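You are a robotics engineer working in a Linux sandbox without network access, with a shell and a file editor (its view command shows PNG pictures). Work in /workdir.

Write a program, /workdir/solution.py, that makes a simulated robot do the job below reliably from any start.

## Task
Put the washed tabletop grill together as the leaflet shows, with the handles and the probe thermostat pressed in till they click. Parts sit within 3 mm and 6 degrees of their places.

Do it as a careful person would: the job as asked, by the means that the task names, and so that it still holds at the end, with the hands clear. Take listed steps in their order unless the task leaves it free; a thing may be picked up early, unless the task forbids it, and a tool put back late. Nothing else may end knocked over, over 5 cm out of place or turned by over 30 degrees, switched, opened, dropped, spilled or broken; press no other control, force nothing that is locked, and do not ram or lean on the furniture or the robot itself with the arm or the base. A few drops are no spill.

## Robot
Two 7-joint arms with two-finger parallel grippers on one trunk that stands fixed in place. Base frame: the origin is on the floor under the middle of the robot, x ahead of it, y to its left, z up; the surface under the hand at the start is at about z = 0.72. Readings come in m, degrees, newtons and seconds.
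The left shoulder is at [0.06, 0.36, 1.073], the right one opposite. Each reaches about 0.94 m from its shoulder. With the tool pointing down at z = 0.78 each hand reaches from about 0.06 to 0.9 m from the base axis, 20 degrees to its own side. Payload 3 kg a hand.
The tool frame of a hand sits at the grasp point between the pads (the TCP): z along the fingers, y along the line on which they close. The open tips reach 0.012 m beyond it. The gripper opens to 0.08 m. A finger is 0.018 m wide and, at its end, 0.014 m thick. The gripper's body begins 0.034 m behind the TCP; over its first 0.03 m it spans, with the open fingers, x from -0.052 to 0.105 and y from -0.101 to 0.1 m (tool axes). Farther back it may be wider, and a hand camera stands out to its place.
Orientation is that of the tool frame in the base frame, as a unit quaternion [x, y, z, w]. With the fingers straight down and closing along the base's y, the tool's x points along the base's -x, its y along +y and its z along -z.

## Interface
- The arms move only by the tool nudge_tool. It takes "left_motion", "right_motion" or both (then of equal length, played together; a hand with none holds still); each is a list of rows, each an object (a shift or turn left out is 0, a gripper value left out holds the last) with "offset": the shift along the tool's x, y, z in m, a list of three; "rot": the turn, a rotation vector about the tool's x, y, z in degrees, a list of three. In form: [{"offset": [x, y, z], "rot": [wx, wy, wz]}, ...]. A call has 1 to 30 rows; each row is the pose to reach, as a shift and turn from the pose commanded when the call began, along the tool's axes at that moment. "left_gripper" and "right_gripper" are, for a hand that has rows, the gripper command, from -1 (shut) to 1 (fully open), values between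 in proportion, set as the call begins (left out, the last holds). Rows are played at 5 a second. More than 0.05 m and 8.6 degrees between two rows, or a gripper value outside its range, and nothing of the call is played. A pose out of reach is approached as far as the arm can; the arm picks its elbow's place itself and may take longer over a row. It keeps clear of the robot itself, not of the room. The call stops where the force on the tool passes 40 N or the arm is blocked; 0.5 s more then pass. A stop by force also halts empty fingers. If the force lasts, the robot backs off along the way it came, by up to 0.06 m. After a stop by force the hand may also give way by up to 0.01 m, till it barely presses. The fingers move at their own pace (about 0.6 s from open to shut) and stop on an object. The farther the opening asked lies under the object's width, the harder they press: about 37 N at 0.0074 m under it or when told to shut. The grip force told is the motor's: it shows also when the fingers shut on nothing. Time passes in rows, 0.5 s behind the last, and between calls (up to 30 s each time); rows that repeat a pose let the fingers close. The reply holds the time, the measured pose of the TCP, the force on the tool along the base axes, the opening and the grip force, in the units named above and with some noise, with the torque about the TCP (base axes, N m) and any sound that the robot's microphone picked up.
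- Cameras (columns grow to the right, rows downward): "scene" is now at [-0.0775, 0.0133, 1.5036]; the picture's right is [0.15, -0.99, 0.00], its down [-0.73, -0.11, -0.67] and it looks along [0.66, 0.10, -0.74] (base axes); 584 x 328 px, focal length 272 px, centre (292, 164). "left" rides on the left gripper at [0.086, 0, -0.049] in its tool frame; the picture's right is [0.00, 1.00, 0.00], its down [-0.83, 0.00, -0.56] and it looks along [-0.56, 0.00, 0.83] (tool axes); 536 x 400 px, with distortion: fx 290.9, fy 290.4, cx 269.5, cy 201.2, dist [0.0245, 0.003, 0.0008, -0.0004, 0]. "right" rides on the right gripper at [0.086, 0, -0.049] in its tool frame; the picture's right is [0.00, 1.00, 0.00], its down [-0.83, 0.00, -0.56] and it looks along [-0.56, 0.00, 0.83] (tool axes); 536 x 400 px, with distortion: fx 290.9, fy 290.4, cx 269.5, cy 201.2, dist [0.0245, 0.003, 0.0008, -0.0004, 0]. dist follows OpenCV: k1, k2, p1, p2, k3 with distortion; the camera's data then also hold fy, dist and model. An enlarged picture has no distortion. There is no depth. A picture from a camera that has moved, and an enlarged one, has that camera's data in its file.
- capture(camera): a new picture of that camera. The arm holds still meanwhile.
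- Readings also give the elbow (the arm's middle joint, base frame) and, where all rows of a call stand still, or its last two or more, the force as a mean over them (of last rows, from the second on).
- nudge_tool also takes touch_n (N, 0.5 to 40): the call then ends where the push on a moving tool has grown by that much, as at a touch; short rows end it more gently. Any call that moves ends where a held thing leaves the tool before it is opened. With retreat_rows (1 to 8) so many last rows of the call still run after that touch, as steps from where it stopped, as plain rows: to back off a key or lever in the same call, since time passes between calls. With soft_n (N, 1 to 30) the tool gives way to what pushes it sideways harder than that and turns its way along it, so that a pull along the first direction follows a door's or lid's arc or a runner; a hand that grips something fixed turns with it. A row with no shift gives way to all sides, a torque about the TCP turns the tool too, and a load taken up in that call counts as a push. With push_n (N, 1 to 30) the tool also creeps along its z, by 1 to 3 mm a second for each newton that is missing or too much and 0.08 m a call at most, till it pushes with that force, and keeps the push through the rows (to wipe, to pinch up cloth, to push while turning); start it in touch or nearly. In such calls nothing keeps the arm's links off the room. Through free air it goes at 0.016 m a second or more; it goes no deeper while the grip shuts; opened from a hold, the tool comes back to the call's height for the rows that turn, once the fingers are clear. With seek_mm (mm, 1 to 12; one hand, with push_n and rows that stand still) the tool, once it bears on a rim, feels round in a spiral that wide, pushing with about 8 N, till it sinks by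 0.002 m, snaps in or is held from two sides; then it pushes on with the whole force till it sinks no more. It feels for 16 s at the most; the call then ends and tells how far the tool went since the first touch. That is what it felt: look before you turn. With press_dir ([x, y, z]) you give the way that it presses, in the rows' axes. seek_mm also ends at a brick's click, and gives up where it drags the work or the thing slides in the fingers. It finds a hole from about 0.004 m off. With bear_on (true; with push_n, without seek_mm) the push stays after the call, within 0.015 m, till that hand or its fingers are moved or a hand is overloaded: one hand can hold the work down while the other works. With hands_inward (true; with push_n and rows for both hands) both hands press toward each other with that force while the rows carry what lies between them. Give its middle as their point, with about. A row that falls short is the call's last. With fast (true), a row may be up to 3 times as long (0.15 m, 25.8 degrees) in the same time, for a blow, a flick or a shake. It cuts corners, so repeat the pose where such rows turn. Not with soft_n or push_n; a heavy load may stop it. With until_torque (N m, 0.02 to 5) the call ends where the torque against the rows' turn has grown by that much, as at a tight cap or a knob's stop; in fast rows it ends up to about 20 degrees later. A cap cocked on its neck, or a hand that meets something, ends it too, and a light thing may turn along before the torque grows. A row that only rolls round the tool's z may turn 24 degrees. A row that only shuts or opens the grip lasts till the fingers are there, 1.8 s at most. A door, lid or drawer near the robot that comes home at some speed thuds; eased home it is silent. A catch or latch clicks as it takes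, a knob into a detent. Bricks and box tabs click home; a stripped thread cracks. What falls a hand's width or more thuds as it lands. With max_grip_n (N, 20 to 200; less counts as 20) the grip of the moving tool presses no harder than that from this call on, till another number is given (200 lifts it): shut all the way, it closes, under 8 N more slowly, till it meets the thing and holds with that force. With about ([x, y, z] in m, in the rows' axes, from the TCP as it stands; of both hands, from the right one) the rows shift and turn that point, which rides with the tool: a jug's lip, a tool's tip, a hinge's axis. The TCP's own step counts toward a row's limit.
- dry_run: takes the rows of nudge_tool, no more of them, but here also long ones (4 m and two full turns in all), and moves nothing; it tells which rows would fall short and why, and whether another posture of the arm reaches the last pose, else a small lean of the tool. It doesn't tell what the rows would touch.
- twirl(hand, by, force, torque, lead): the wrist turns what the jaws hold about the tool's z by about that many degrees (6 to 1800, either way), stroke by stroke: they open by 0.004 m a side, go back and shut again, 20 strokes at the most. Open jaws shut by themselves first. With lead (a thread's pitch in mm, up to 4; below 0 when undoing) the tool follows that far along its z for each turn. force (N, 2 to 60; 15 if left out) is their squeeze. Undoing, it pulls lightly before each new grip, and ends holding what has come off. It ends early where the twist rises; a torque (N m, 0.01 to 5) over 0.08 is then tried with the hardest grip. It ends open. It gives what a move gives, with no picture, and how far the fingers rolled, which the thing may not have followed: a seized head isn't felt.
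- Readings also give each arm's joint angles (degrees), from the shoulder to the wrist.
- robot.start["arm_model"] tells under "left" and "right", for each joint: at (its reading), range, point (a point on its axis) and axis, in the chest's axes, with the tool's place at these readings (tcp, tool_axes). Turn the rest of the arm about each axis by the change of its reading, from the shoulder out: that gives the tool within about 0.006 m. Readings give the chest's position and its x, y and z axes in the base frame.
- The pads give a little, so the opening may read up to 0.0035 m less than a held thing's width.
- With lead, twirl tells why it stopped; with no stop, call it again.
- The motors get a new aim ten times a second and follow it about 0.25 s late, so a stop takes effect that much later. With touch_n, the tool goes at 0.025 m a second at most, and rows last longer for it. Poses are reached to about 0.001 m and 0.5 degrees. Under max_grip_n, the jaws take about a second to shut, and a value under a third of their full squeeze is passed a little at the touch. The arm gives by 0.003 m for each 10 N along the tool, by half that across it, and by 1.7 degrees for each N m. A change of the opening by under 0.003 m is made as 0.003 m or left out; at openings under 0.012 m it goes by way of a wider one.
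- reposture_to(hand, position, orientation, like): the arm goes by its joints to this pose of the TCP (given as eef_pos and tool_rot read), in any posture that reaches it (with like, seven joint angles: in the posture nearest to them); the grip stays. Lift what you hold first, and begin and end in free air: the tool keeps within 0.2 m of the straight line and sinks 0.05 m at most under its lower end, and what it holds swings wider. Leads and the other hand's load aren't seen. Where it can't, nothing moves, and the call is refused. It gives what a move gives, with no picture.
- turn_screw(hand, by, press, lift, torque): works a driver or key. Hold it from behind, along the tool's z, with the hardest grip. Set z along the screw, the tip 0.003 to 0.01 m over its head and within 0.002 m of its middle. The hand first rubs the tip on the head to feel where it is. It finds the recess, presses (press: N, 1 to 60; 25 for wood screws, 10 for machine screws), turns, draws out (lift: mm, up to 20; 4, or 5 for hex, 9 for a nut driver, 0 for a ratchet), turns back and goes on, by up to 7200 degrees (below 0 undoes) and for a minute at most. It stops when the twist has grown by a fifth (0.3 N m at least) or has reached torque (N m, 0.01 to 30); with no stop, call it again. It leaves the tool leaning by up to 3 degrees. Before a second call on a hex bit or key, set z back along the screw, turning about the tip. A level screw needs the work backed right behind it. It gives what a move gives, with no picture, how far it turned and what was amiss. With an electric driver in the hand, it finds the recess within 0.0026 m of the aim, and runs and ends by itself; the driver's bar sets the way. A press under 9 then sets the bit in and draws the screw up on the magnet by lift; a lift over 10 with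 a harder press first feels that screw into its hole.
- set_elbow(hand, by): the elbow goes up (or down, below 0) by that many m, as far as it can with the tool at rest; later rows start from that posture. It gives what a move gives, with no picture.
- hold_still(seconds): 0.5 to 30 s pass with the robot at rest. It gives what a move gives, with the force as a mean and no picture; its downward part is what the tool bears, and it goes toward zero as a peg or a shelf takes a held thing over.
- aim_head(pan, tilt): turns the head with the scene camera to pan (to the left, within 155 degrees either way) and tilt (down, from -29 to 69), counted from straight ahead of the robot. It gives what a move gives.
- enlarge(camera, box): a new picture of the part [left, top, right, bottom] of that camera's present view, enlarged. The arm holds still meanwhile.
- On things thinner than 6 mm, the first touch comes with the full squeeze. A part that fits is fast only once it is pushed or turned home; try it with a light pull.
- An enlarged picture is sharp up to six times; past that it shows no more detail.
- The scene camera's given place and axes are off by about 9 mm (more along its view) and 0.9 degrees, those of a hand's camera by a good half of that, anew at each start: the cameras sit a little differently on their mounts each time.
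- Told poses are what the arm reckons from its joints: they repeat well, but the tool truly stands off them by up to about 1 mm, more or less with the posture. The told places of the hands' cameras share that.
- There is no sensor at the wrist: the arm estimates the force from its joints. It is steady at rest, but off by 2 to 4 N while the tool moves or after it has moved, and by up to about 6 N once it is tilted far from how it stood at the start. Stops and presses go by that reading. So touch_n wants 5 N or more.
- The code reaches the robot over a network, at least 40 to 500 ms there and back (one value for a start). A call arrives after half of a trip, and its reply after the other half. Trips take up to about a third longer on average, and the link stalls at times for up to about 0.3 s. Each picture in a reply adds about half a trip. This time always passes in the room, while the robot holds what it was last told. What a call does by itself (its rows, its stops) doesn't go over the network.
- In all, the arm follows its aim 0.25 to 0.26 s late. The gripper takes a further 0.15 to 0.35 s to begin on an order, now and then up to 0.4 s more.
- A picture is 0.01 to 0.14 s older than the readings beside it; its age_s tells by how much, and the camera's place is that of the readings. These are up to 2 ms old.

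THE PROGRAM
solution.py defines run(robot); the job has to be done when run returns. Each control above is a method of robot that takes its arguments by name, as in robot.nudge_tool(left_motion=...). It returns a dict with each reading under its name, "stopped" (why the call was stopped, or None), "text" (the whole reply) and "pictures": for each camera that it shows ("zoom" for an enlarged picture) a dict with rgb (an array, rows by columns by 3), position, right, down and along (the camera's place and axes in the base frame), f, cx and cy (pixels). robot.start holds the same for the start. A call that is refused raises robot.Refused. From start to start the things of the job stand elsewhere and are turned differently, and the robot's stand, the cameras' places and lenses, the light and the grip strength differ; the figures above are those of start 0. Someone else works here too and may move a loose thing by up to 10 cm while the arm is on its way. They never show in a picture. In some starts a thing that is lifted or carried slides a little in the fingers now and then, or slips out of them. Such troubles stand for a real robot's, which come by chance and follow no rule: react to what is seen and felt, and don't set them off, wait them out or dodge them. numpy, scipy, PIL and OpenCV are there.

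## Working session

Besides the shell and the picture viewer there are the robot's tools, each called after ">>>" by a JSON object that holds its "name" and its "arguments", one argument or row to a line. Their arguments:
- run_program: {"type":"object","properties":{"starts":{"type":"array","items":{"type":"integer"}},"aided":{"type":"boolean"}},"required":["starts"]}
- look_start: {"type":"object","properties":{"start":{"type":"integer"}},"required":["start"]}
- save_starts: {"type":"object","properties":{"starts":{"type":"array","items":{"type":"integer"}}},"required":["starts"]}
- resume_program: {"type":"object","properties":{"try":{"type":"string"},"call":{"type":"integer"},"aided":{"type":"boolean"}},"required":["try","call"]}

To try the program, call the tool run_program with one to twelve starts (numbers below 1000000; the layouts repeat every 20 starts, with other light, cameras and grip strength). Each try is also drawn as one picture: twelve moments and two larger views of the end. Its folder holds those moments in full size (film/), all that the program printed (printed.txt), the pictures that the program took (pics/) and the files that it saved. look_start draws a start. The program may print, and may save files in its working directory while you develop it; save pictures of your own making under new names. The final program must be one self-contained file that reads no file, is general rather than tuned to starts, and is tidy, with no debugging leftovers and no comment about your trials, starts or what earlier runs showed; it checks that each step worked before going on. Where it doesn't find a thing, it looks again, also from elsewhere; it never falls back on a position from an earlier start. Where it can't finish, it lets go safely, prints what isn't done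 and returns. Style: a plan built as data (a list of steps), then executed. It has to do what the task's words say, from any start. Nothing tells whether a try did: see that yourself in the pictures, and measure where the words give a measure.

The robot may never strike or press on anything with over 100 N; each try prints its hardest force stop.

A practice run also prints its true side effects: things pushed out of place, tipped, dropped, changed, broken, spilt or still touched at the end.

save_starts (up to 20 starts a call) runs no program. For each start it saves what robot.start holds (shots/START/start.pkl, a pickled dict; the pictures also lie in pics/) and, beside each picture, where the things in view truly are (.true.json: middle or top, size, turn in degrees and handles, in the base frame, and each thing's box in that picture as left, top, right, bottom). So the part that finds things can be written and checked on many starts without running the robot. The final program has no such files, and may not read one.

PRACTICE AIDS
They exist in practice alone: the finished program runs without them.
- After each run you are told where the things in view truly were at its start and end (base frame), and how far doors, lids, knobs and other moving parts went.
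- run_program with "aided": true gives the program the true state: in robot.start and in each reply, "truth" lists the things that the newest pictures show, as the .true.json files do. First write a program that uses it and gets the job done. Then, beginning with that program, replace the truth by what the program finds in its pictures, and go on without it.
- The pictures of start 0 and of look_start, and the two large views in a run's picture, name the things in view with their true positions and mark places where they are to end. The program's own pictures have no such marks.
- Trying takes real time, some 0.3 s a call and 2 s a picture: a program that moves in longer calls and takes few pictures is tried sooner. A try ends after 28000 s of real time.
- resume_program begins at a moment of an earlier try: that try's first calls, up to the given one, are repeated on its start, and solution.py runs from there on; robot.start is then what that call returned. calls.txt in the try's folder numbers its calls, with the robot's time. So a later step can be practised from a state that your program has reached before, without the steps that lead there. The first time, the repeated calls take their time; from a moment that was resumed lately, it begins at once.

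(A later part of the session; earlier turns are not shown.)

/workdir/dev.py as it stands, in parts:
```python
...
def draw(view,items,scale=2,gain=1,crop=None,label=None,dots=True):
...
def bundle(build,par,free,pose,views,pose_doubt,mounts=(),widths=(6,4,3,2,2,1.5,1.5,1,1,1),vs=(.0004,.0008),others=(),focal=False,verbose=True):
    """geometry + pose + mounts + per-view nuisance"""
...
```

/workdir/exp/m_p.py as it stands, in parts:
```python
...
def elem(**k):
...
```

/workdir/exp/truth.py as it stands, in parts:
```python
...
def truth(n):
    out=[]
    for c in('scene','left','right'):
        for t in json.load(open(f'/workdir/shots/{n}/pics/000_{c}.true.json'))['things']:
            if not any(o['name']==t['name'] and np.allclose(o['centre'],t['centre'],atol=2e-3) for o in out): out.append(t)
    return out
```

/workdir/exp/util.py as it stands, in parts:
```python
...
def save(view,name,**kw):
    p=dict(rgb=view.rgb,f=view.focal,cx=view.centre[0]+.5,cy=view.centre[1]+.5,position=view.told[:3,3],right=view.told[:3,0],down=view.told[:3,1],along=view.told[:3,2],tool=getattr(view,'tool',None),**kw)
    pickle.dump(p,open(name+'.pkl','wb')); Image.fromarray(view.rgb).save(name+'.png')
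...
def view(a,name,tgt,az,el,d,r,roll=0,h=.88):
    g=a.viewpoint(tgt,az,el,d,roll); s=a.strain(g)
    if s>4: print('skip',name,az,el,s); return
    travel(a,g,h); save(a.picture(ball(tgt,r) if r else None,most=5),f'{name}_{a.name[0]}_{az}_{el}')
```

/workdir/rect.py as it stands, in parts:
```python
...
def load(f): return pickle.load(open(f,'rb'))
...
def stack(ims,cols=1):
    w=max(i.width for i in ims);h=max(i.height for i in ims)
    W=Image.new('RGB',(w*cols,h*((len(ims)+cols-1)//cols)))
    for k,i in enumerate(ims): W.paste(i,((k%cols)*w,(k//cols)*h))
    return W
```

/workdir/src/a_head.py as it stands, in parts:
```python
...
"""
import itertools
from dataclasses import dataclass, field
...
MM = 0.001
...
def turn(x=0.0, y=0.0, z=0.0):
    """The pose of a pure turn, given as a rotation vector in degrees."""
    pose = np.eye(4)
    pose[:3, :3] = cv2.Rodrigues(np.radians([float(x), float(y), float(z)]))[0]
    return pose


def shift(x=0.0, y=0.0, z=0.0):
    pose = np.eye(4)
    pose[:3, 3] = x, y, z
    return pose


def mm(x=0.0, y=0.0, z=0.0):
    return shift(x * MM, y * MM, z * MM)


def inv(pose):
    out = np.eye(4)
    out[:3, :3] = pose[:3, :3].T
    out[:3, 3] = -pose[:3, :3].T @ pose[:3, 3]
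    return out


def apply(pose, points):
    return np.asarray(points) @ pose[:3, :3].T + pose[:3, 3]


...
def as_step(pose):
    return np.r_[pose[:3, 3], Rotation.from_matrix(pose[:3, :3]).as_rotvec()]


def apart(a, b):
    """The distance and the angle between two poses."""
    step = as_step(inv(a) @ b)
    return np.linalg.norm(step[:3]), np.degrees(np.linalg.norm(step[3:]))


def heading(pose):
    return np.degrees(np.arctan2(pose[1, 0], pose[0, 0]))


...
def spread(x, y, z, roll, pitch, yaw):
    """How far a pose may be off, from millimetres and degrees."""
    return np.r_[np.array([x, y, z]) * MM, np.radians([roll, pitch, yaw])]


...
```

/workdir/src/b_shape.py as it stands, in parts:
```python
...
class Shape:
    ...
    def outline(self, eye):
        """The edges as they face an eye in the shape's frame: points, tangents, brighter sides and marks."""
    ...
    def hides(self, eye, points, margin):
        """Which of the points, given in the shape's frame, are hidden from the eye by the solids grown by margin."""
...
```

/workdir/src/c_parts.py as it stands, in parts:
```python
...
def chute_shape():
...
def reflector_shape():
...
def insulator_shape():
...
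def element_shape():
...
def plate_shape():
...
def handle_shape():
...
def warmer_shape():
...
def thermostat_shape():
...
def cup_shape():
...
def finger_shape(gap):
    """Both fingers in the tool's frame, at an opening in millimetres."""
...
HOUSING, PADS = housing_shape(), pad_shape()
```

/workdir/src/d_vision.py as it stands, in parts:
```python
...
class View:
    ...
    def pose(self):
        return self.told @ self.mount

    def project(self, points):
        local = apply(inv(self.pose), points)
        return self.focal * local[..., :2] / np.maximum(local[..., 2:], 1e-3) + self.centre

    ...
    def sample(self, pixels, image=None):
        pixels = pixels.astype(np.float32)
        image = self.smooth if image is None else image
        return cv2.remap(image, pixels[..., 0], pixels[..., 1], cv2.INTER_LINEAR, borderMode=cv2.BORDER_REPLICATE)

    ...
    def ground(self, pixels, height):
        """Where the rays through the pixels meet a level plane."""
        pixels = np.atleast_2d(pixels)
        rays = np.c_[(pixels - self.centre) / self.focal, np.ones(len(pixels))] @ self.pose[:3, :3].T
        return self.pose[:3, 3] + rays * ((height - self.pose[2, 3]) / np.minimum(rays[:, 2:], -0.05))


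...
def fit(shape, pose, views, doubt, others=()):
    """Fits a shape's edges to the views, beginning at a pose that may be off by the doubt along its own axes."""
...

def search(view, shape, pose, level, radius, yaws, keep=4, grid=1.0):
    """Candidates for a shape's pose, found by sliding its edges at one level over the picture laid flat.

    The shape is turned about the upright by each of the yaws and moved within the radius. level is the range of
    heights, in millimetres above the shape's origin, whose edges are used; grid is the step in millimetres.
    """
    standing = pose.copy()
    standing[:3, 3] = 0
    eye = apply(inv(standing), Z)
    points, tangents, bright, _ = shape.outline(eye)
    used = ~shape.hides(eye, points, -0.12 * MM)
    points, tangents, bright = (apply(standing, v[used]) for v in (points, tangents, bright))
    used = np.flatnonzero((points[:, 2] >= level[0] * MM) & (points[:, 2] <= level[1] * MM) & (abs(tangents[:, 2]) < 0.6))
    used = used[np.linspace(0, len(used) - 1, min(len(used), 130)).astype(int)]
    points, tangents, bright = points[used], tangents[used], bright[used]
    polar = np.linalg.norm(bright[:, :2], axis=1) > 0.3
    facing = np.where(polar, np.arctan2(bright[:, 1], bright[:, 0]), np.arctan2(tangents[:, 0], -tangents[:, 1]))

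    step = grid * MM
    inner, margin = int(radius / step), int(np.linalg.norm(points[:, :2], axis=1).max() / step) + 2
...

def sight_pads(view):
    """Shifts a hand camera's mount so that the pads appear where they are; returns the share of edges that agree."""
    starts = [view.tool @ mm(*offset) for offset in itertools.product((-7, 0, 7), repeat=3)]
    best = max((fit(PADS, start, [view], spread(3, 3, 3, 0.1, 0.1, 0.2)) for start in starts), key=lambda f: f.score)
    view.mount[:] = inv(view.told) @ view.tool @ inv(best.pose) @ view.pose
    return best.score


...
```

View /workdir/tmp/m.png

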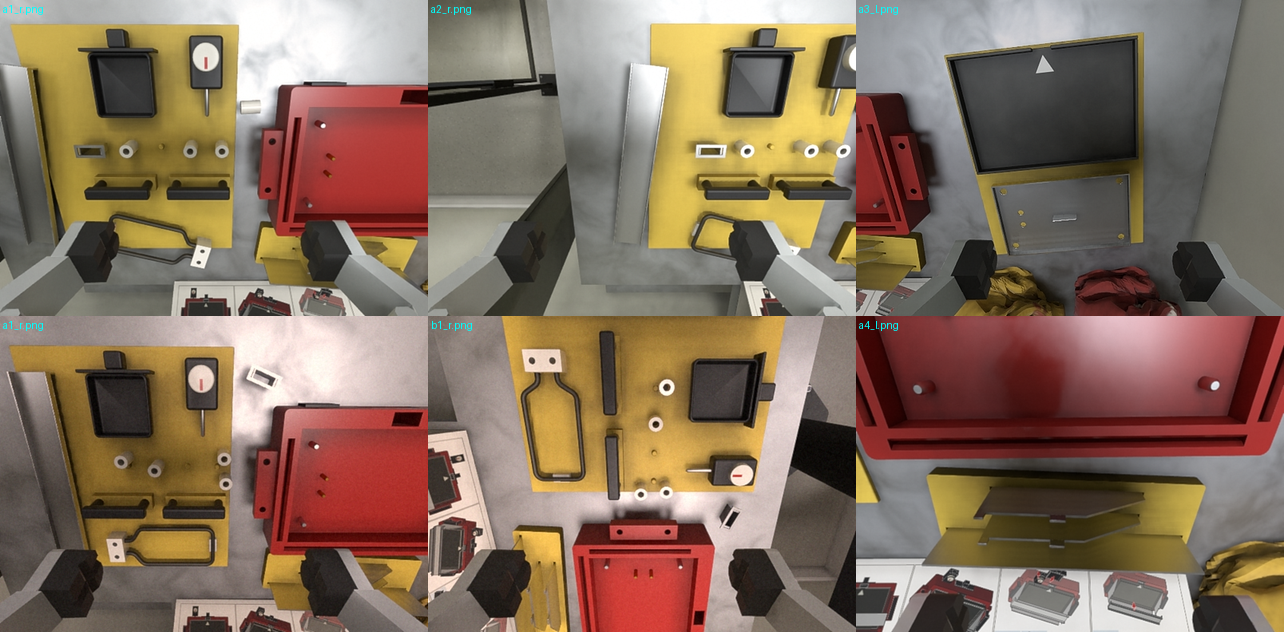

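```bash
cd /workdir; cat > exp/find1.py <<'E'
from exp.cal2 import *
LY=mm(z=9)@turn(y=90)@mm(z=-13)
K={ # truth name, shape, level, grid, yaw period, rest, centre
'ins':('insulator',insulator_shape(),(25,27),1.0,1,np.eye(4),(0,0,13)),
'lying':('insulator',insulator_shape(),(8,19),1.0,180,LY,(0,0,13)),
'chute':('grease chute',chute_shape(),(25,27),1.0,180,np.eye(4),(0,0,13)),
'handle':('carrying handle',handle_shape(),(40,47),1.5,180,np.eye(4),(0,0,23)),
'elem':('heating element',element_shape(),(14,23),1.5,360,np.eye(4),(0,73.5,11)),
'cup':('grease cup',cup_shape(),(18,27),2,360,np.eye(4),(0,0,13)),
'thermo':('probe thermostat',thermostat_shape(),(22,36),1.5,360,np.eye(4),(-12.5,0,17)),
'warm':('bun warmer',warmer_shape(),(10,21),2,180,np.eye(4),(0,0,10)),
'refl':('heat reflector',reflector_shape(),(10,12),2,360,np.eye(4),(0,0,9)),
'plate':('cooking plate',plate_shape(),(25,27),2.5,360,np.eye(4),(0,0,13))}
def SV(n,names):
    out=[]
    for nm in names:
        v=V(f'009_start{n}',nm); v.tool=v.p['tool']; v.blockers=[(finger_shape(80),v.tool)]; out.append(v)
    return out
def one(n,k):
    name,S,level,grid,period,rest,c=K[k]; H=pickle.load(open(f'runs/009_start{n}/H.p','rb'))
    views=SV(n,('a3_l','b3_l') if k in('refl','plate') else ('a1_r','b1_r','a2_r'))
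    T=[t for t in truth(n%20) if t['name']==name]; t0=time.time(); fs=[]
    R0=rest@mm(-c[0],-c[1],0) if k!='lying' else rest
    rad=np.linalg.norm(apply(R0,S.edges[:,:3])[:,:2],axis=1).max()
    yaws=np.arange(0,period,np.degrees(1.6*grid*MM/rad))
    for v in views[::2]:
        g=v.ground(v.centre,.726)[0]
        for p in search(v,S,shift(*g),level,.25,yaws,keep=8 if k in('ins','lying','chute') else 5,grid=grid,rest=R0):
            f=fit(S,p,views,spread(2,2,3,1.5,1.5,2) if k!='lying' else spread(3,2,3,5,1,.1),[(HOUSING,H)])
            if not any(np.linalg.norm(apply(f.pose,np.array(c)*MM)-apply(o.pose,np.array(c)*MM))<.004 and (period<2 or apart(f.pose,o.pose)[1]<20) and o.score>=f.score for o in fs): fs.append(f)
    fs.sort(key=lambda f:-f.score); s=''
    for f in fs[:7 if k in('ins',) else 5]:
        p=apply(f.pose,np.array(c)*MM); d=[np.linalg.norm(p-t['centre'])*1000 for t in T]; 
        if k=='thermo' and not T: d=[np.linalg.norm(p-apply(H,[-.108,-.235,.023]))*100]
        ok=min(d)<5; 
        if ok and T and period>1 and k!='lying':
            dy=(heading(f.pose)-T[np.argmin(d)]['yaw']-90+period/2)%period-period/2; ok=abs(dy)<5
        s+=' %s%.2f/%.1f%s'%('+' if ok else '-',f.score,f.marked,'(%.1f)'%min(d) if ok else '')
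    return '%d %s %s %.0fs'%(n,k,s,time.time()-t0)
if __name__=='__main__':
    from multiprocessing import Pool
    cv2.setNumThreads(1)
    for r in Pool(2).starmap(one,[(n,k) for k in sys.argv[2:] for n in eval(sys.argv[1])]): print(r)
E
python3 - <<'E'
s=open('/workdir/src/d_vision.py').read()
s=s.replace('''def search(view, shape, pose, level, radius, yaws, keep=4, grid=1.0):''','''def search(view, shape, pose, level, radius, yaws, keep=4, grid=1.0, rest=np.eye(4)):''')
s=s.replace('''    standing[:3, 3] = 0
    eye = apply(inv(standing), Z)''','''    standing[:3, 3] = 0
    standing = standing @ rest
    eye = apply(inv(standing), Z)''')
s=s.replace("points, tangents, bright = (apply(standing, v[used]) for v in (points, tangents, bright))","points, tangents, bright = apply(standing, points[used]), *(v[used] @ standing[:3, :3].T for v in (tangents, bright))")
open('/workdir/src/d_vision.py','w').write(s)
E
export OMP_NUM_THREADS=1 OPENBLAS_NUM_THREADS=1; time ./py exp/find1.py "(22,23,24,26,27,28)" ins lying chute handle elem cup thermo warm refl plate
```

```text
22 ins  +0.85/0.0(0.5) +0.84/0.0(0.6) +0.83/0.0(0.7) +0.83/0.0(0.7) +0.83/0.0(0.8) -0.74/0.0 -0.45/0.0 1s
23 ins  +0.90/0.0(0.2) +0.90/0.0(0.2) +0.86/0.0(0.5) +0.86/0.0(0.5) +0.85/0.0(0.3) +0.81/0.0(0.2) -0.60/0.0 1s
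24 ins  +0.89/0.0(0.8) +0.89/0.0(1.2) +0.87/0.0(1.1) -0.77/0.0 -0.49/0.0 -0.47/0.0 -0.42/0.0 1s
26 ins  +0.92/0.0(1.0) +0.89/0.0(0.9) +0.88/0.0(0.9) -0.74/0.0 -0.44/0.0 -0.40/0.0 -0.40/0.0 1s
27 ins  +0.89/0.0(1.4) +0.89/0.0(1.4) +0.88/0.0(1.2) +0.86/0.0(1.1) +0.85/0.0(1.1) -0.70/0.0 -0.45/0.0 1s
28 ins  +0.87/0.0(1.7) +0.87/0.0(1.7) +0.84/0.0(1.8) +0.82/0.0(1.5) -0.77/0.0 -0.46/0.0 -0.45/0.0 1s
22 lying  -0.63/0.0 -0.59/0.0 -0.57/0.0 -0.56/0.0 -0.52/0.0 1s
23 lying  -0.73/0.0 -0.60/0.0 -0.59/0.0 -0.48/0.0 -0.46/0.0 1s
24 lying  -0.74/0.0 +0.66/0.0(1.4) -0.49/0.0 -0.40/0.0 -0.38/0.0 1s
26 lying  +0.81/0.0(1.4) -0.56/0.0 -0.49/0.0 -0.42/0.0 -0.42/0.0 1s
27 lying  -0.72/0.0 -0.51/0.0 -0.50/0.0 -0.46/0.0 -0.39/0.0 1s
28 lying  -0.59/0.0 -0.50/0.0 -0.49/0.0 -0.44/0.0 -0.44/0.0 1s
22 chute  +0.78/0.0(2.0) +0.76/0.0(2.3) -0.57/0.0 -0.52/0.0 -0.52/0.0 2s
23 chute  +0.79/0.0(1.1) +0.78/0.0(1.2) -0.75/0.0 -0.58/0.0 -0.49/0.0 2s
24 chute  +0.88/0.0(1.0) -0.57/0.0 -0.51/0.0 -0.50/0.0 -0.46/0.0 2s
26 chute  +0.83/0.0(1.1) +0.83/0.0(1.1) -0.68/0.0 -0.58/0.0 -0.51/0.0 2s
27 chute  +0.80/0.0(2.0) -0.52/0.0 -0.51/0.0 -0.50/0.0 -0.48/0.0 2s
28 chute  +0.84/0.0(1.5) -0.47/0.0 -0.47/0.0 -0.46/0.0 -0.46/0.0 2s
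22 handle  -0.98/0.0 -0.72/0.0 -0.68/0.0 -0.61/0.0 -0.60/0.0 1s
23 handle  -0.76/0.0 -0.73/0.0 -0.67/0.0 -0.55/0.0 -0.42/0.0 1s
24 handle  -0.87/0.0 -0.86/0.0 -0.72/0.0 -0.69/0.0 -0.64/0.0 1s
26 handle  -0.87/0.0 -0.87/0.0 -0.85/0.0 -0.85/0.0 -0.72/0.0 1s
27 handle  -0.90/0.0 -0.90/0.0 -0.90/0.0 -0.90/0.0 -0.71/0.0 1s
28 handle  -0.97/0.0 -0.72/0.0 -0.67/0.0 -0.59/0.0 -0.50/0.0 1s
22 elem  -0.69/0.0 -0.61/0.0 -0.53/0.0 -0.52/0.0 -0.49/0.0 3s
23 elem  -0.61/0.0 -0.47/0.0 -0.42/0.0 -0.33/0.0 -0.29/0.0 3s
24 elem  +0.64/0.0(4.1) -0.53/0.0 -0.47/0.0 -0.23/0.0 -0.23/0.0 3s
26 elem  +0.65/0.0(4.5) -0.47/0.0 -0.47/0.0 -0.47/0.0 -0.45/0.0 3s
27 elem  +0.69/0.0(3.1) -0.48/0.0 -0.47/0.0 -0.46/0.0 -0.46/0.0 3s
28 elem  +0.65/0.0(1.0) +0.63/0.0(0.9) -0.51/0.0 -0.50/0.0 -0.49/0.0 3s
22 cup  +0.85/0.8(1.4) +0.85/0.8(1.5) -0.57/0.0 -0.56/0.1 -0.53/0.1 1s
23 cup  +0.85/0.8(1.2) -0.51/0.2 -0.50/0.1 -0.48/0.1 -0.31/0.0 1s
24 cup  +0.81/0.7(1.0) -0.52/0.1 -0.49/0.1 -0.49/0.1 -0.39/0.1 1s
26 cup  +0.76/0.7(1.3) +0.67/0.6(2.0) -0.54/0.1 -0.44/0.3 -0.43/0.0 1s
27 cup  +0.90/0.8(0.8) -0.59/0.1 -0.58/0.0 -0.56/0.0 -0.54/0.2 1s
28 cup  +0.86/0.8(1.3) -0.54/0.0 -0.53/0.0 -0.49/0.1 -0.44/0.1 1s
22 thermo  +0.87/0.9(0.3) +0.60/0.1(3.5) +0.53/0.9(4.7) -0.40/0.3 +0.39/0.9(3.5) 2s
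23 thermo  +0.84/1.0(0.1) +0.59/1.0(4.5) +0.54/0.1(3.4) +0.38/0.7(3.4) +0.35/0.9(3.4) 2s
24 thermo  +0.87/1.0(1.7) -0.55/1.0 +0.53/0.1(4.3) +0.42/0.9(3.0) -0.38/1.0 2s
26 thermo  +0.85/1.0(0.1) +0.56/1.0(4.8) +0.54/0.1(3.6) +0.45/0.9(3.4) +0.43/1.0(3.2) 2s
27 thermo  +0.89/1.0(0.1) +0.59/1.0(4.7) +0.57/0.1(3.5) +0.45/0.8(3.5) +0.40/1.0(2.7) 2s
28 thermo  +0.87/0.9(0.1) +0.57/0.1(3.6) +0.54/0.9(4.8) +0.41/0.9(3.5) -0.34/0.1 2s
22 warm  +0.78/0.6(1.5) -0.64/0.2 -0.50/0.5 -0.44/0.3 -0.43/0.5 2s
23 warm  +0.70/0.5(0.6) -0.44/0.6 -0.43/0.6 -0.41/0.4 -0.40/0.1 2s
24 warm  -0.76/0.3 +0.73/0.6(1.8) -0.68/0.4 -0.66/0.3 -0.64/0.3 2s
26 warm  -0.73/0.2 -0.73/0.1 -0.55/0.6 -0.43/0.1 -0.43/0.1 2s
27 warm  +0.82/0.7(0.9) +0.82/0.7(0.8) -0.73/0.2 -0.73/0.2 -0.72/0.4 2s
28 warm  +0.82/0.7(2.2) +0.82/0.7(2.3) -0.76/0.4 -0.72/0.3 -0.71/0.4 2s
22 refl  -0.73/0.1 -0.55/0.0 -0.54/0.0 -0.46/0.0 -0.40/0.4 1s
23 refl  +0.70/0.9(1.0) -0.35/0.3 -0.34/0.2 -0.33/0.1 -0.33/0.2 1s
24 refl  +0.75/0.9(0.8) -0.49/0.1 -0.48/0.0 -0.37/0.1 -0.33/0.1 1s
26 refl  -0.67/0.1 -0.47/0.1 -0.44/0.1 -0.35/0.1 -0.28/0.2 1s
27 refl  -0.69/0.0 -0.42/0.1 -0.37/0.2 -0.36/0.1 -0.32/0.2 1s
28 refl  -0.74/0.0 -0.49/0.0 -0.47/0.4 -0.38/0.3 -0.36/0.2 1s
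22 plate  -0.85/0.0 -0.59/0.1 -0.56/0.1 -0.45/0.0 -0.43/0.1 1s
23 plate  +0.85/1.0(0.8) -0.47/0.0 -0.39/0.0 -0.32/0.0 -0.21/0.1 1s
24 plate  +0.88/1.0(0.9) -0.55/0.1 -0.53/0.0 -0.42/0.0 -0.33/0.0 1s
26 plate  -0.74/0.0 -0.50/0.1 -0.45/0.0 -0.34/0.1 -0.32/0.0 1s
27 plate  -0.82/0.0 -0.45/0.2 -0.43/0.1 -0.41/0.0 -0.35/0.0 1s
28 plate  -0.85/0.0 -0.52/0.1 -0.46/0.0 -0.46/0.1 -0.42/0.0 1s
real	0m45.689s
user	1m25.903s
sys	0m2.568s
```

```bash
cd /workdir; python3 - <<'E'
s=open('/workdir/src/d_vision.py').read()
i=s.index('def search('); j=s.index('def sight_pads')
s=s[:i]+'''def edge_maps(view, plane, step):
    """For the picture laid flat on a grid of points: how well edges answer in 24 directions, by their sign or not."""
    pixels = view.project(plane)
    inside = np.all((pixels > 2) & (pixels < view.size - 3), -1)
    fine = step * view.focal / np.linalg.norm(view.pose[:3, 3] - plane.mean((0, 1)))
    flat = view.sample(pixels, cv2.GaussianBlur(view.smooth, (0, 0), max(0.45 * fine, 0.3)))
    dx, dy = (cv2.Sobel(flat, cv2.CV_32F, k, 1 - k, scale=1 / 8) for k in (1, 0))
    power = np.sum(dx * dx + dy * dy, 2) + (2.0 + 1.5 * view.grain) ** 2
    double = inside * np.sum(dx * dx - dy * dy, 2) / power, inside * np.sum(2 * dx * dy, 2) / power
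    dx, dy = dx.sum(2), dy.sum(2)

    @functools.cache
    def answer(signed, sector):
        angle = sector * np.pi / 12
        edge = np.maximum(double[0] * np.cos(2 * angle) + double[1] * np.sin(2 * angle), 0).astype(np.float32)
        if signed:
            edge *= dx * np.cos(angle) + dy * np.sin(angle) > 0
        return cv2.GaussianBlur(edge, (0, 0), 0.8) - 0.7 * cv2.blur(edge, (13, 13))
    return answer


def search(view, shape, rest, centre, radius, grid, sweep=360.0, keep=5):
    """Candidates for a shape's pose, found by sliding the edges that show from above over the picture laid flat.

    rest is the shape's pose on its support. It is turned about the upright through the sweep, in degrees, and moved
    within the radius round the centre; grid is the step in millimetres.
    """
    points, tangents, bright, _ = shape.outline(apply(inv(rest), Z))
    eyes = [apply(inv(rest), (x, y, 1)) for x, y in itertools.product((0.2, -0.2), repeat=2)]
    used = sum(shape.hides(eye, points, -0.12 * MM) for eye in eyes) <= 1
    points, tangents, bright = apply(rest, points), tangents @ rest[:3, :3].T, bright @ rest[:3, :3].T
    used = np.flatnonzero(used & (abs(tangents[:, 2]) < 0.7))
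    used = used[np.linspace(0, len(used) - 1, min(len(used), 130)).astype(int)]
    points, tangents, bright = points[used], tangents[used], bright[used]
    signed = np.linalg.norm(bright[:, :2], axis=1) > 0.3
    facing = np.where(signed, np.arctan2(bright[:, 1], bright[:, 0]), np.arctan2(tangents[:, 0], -tangents[:, 1]))

    step, extent = grid * MM, np.linalg.norm(points[:, :2], axis=1).max()
    inner, margin = int(radius / step), int(extent / step) + 2
    axis = np.arange(-inner - margin, inner + margin + 1) * step
    plane = np.stack([*np.meshgrid(axis, axis), np.zeros((len(axis),) * 2)], -1) + centre
    levels = np.rint((points[:, 2].max() - points[:, 2]) / (3.5 * step)).astype(int)
    maps = {level: edge_maps(view, plane + Z * points[levels == level, 2].mean(), step) for level in set(levels)}

    size, turns = 2 * inner + 1, int(np.radians(sweep) * extent / (1.6 * step)) + 1
    best, best_yaw = np.full((size, size), -1, np.float32), np.zeros((size, size))
    for yaw in ((np.arange(turns) + 0.5) / turns - 0.5) * sweep:
        offsets = np.rint(apply(turn(z=yaw), points)[:, :2] / step).astype(int) + margin
        sectors = np.rint((facing + np.radians(yaw)) * 12 / np.pi).astype(int) % np.where(signed, 24, 12)
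        total = np.zeros((size, size), np.float32)
        for (i, j), level, sign, sector in zip(offsets, levels, signed, sectors):
            total += maps[level](sign, sector)[j:j + size, i:i + size]
        best_yaw[total > best] = yaw
        np.maximum(best, total, out=best)
    rows, columns = np.nonzero((best == cv2.dilate(best, np.ones((7, 7)))) & (best > 0))
    order = np.argsort(-best[rows, columns])[:keep]
    return [shift(*centre) @ shift((i - inner) * step, (j - inner) * step) @ turn(z=best_yaw[j, i]) @ rest
            for j, i in zip(rows[order], columns[order])]


'''+s[j:]
open('/workdir/src/d_vision.py','w').write(s)
s=open('/workdir/src/a_head.py').read().replace("import itertools","import functools\nimport itertools"); open('/workdir/src/a_head.py','w').write(s)
s=open('/workdir/exp/find1.py').read()
s=s.replace("search(v,S,shift(*g),level,.25,yaws,keep=8 if k in('ins','lying','chute') else 5,grid=grid,rest=R0)","search(v,S,R0,g,.25,grid,period,keep=8 if k in('ins','lying','chute') else 5)")
open('/workdir/exp/find1.py','w').write(s)
E
cat > exp/t.py <<'E'
from exp.find1 import *
from exp.m_p import elem,thermo,handle,warm,refl
ims=[]
for n in (24,26,27,29):
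    T=[t for t in truth(n%20) if t['name']=='heating element'][0]; views=SV(n,('a1_r','b1_r','a2_r','b2_r'))
    P=shift(*T['centre'])@turn(z=T['yaw']+90)@mm(0,-73.5,-11)
    par=dict(a=22,b0=-12,b1=12,z0=0,hx=12,hd=7.4,tx=32.3,tz=15,td=6,nx=12,d0=29,d1=39,ey=149.5,fa=11,f0=143,f1=155,fz=12)
    f=fit(elem(**par),P,views,spread(1,3,1,.1,.1,1))
    par,P2=bundle(elem,par,['a','b0','b1','tx','tz','td','nx','d0','d1','ey','fa','f0','f1','fz'],f.pose,views,spread(2,2,1,.05,.05,1),widths=(4,3,3,2,2,1.5,1.5,1,1,1))
    print(as_step(inv(P)@P2)[:3]*1000)
    T=[t for t in truth(n%20) if t['name']=='carrying handle'][0]; P=shift(*T['centre'])@turn(z=T['yaw']+90)@mm(0,0,-23); f=fit(handle_shape(),P,views,spread(2,2,2,.1,.1,1)); print('handle',f.score,as_step(inv(P)@f.pose)[:3]*1000,T['yaw'],heading(f.pose))
v=V('006_start5','elem_r_90_50');P=shift(.68,-.376,.723)@turn(z=182)@mm(y=-74)
E
./py exp/t.py | grep -v "^views\|^pose"
```

```text
a=21.87, b0=-12.07(0.2), b1=12.16(0.2), tx=31.78, tz=9.46(0.2), td=6.54, nx=13.75(0.2), d0=24.91(0.4), d1=37.46(0.5), ey=153.77(0.3), fa=11.96(0.2), f0=146.69(0.3), f1=154.21(1.2), fz=7.32(0.4)
[-1.38 -0.69  0.59]
handle 0.8849710332125926 [-0.17  0.34 -1.48] 3.0 93.01855098053363
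a=21.96, b0=-11.92, b1=12.20, tx=31.83, tz=10.14(0.2), td=6.58, nx=11.21(0.2), d0=27.96(0.3), d1=34.62(0.3), ey=153.59(0.3), fa=13.36(0.2), f0=146.75(0.3), f1=155.25(1.2), fz=7.88(0.4)
[-1.57 -0.15  0.18]
handle 0.8914207293104315 [-0.4  -0.07 -1.5 ] 0.0 89.93142002033848
a=21.92, b0=-11.89, b1=12.23, tx=31.97, tz=9.99(0.2), td=6.55, nx=12.89(0.3), d0=27.94(0.3), d1=34.70(0.3), ey=153.69(0.3), fa=12.14(0.2), f0=146.81(0.3), f1=154.77(0.9), fz=9.68(0.3)
[-1.85 -0.28  0.39]
handle 0.8717111974277841 [-0.36  0.12 -0.72] 0.0 89.82022815457955
a=21.93, b0=-11.89, b1=12.10, tx=33.96, tz=12.36, td=6.81, nx=12.11, d0=27.07(0.2), d1=33.62(0.2), ey=152.95(0.3), fa=11.68(0.2), f0=146.97(0.3), f1=156.34(0.3), fz=8.19(0.3)
[-1.79 -0.68  0.  ]
handle 0.8914931969166668 [-0.02  0.58 -0.47] 0.0 90.09539032774894
```

```bash
cd /workdir; cat > exp/t.py <<'E'
from exp.find1 import *
from exp.m_p import *
b,par,pose,views=J['elem']; par.update(tz=10.5,tx=32,td=6.5,ey=153,d0=27.5,d1=34.5,fa=12,f0=147,f1=156,fz=8)
f=fit(b(**par),pose,views,spread(2,2,2,3,3,1)); print(f.score)
par,pose=bundle(b,par,list(par),f.pose,views,spread(1,1,1,.5,.5,.3),widths=(6,5,4,3,3,2,2,1.5,1.5,1,1,1),vs=(.0003,.0005))
stack([draw(v,[(b(**par),pose)],scale=1,gain=1.3,label=v.name) for v in views[-3:-1]],2).save('tmp/m.png')
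E
./py exp/t.py; export OMP_NUM_THREADS=1 OPENBLAS_NUM_THREADS=1; ./py exp/find1.py "(22,24,28)" lying handle
```

```text
0.5435184382252483
pose [ 678.19 -302.95  727.8 ] [  -0.14    3.45 -177.84]
a=21.83, b0=-11.82, b1=11.91, z0=0.46, hx=11.98, hd=7.40, tx=33.44, tz=12.28, td=6.60, nx=12.04, d0=27.09, d1=33.75, ey=152.63(0.2), fa=12.26, f0=146.72(0.2), f1=154.81(0.2), fz=8.28
views 455/0.58/0.24 455/0.64/0.22 455/0.59/0.23 454/0.62/0.24 402/0.55/0.25
22 lying  -0.62/0.0 -0.58/0.0 -0.58/0.0 -0.57/0.0 -0.57/0.0 1s
24 lying  -0.74/0.0 -0.53/0.0 -0.53/0.0 -0.53/0.0 -0.50/0.0 1s
28 lying  -0.60/0.0 -0.57/0.0 -0.57/0.0 -0.56/0.0 -0.54/0.0 1s
22 handle  -0.99/0.0 +0.85/0.0(2.6) +0.84/0.0(2.5) -0.71/0.0 -0.68/0.0 1s
24 handle  -0.87/0.0 -0.86/0.0 -0.73/0.0 -0.69/0.0 -0.66/0.0 1s
28 handle  -0.93/0.0 -0.72/0.0 -0.68/0.0 -0.66/0.0 -0.48/0.0 1s
```

View /workdir/tmp/m.png

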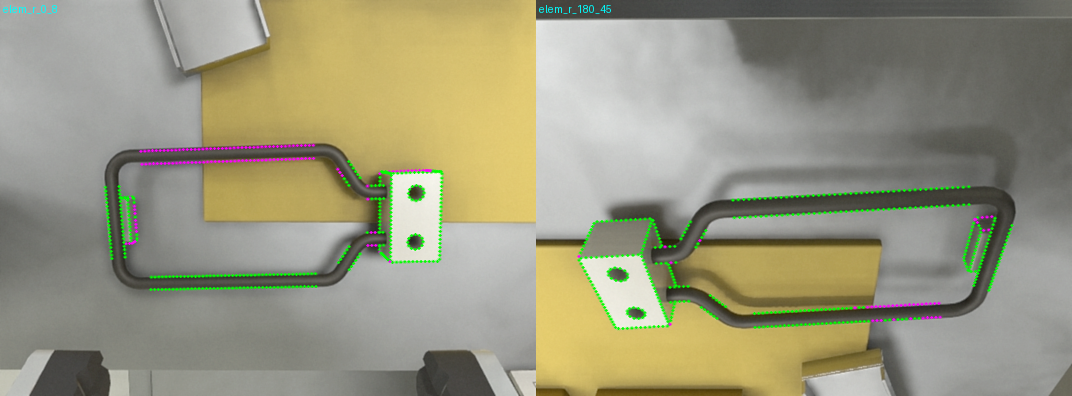

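```bash
cd /workdir; ls; ls src exp runs; wc -l src/*.py; cat mk py
```

```text
dev.py
exp
mk
mont.py
pics
py
rect.py
runs
shots
solution.py
src
start0
tmp
exp:
base0.py
base1.py
cal.py
cal2.py
e1.py
e2.py
e3.py
e4.py
e5.py
e6.py
find1.py
m_f.py
m_h.py
m_p.py
t.py
truth.py
util.py

runs:
002_start1
003_start0
004_start0
005_start0
006_start5
007_start5
008_start5
009_start20
009_start21
009_start22
009_start23
009_start24
009_start25
009_start26
009_start27
009_start28
009_start29

src:
a_head.py
b_shape.py
c_parts.py
d_vision.py
e_arm.py
   89 src/a_head.py
  115 src/b_shape.py
  176 src/c_parts.py
  262 src/d_vision.py
  205 src/e_arm.py
  847 total
#!/bin/bash
cd /workdir; cat src/[a-y]_*.py exp/util.py "$@" > solution.py
#!/bin/bash
cd /workdir; PYTHONPATH=/workdir:$PYTHONPATH exec python3 "$@"
```

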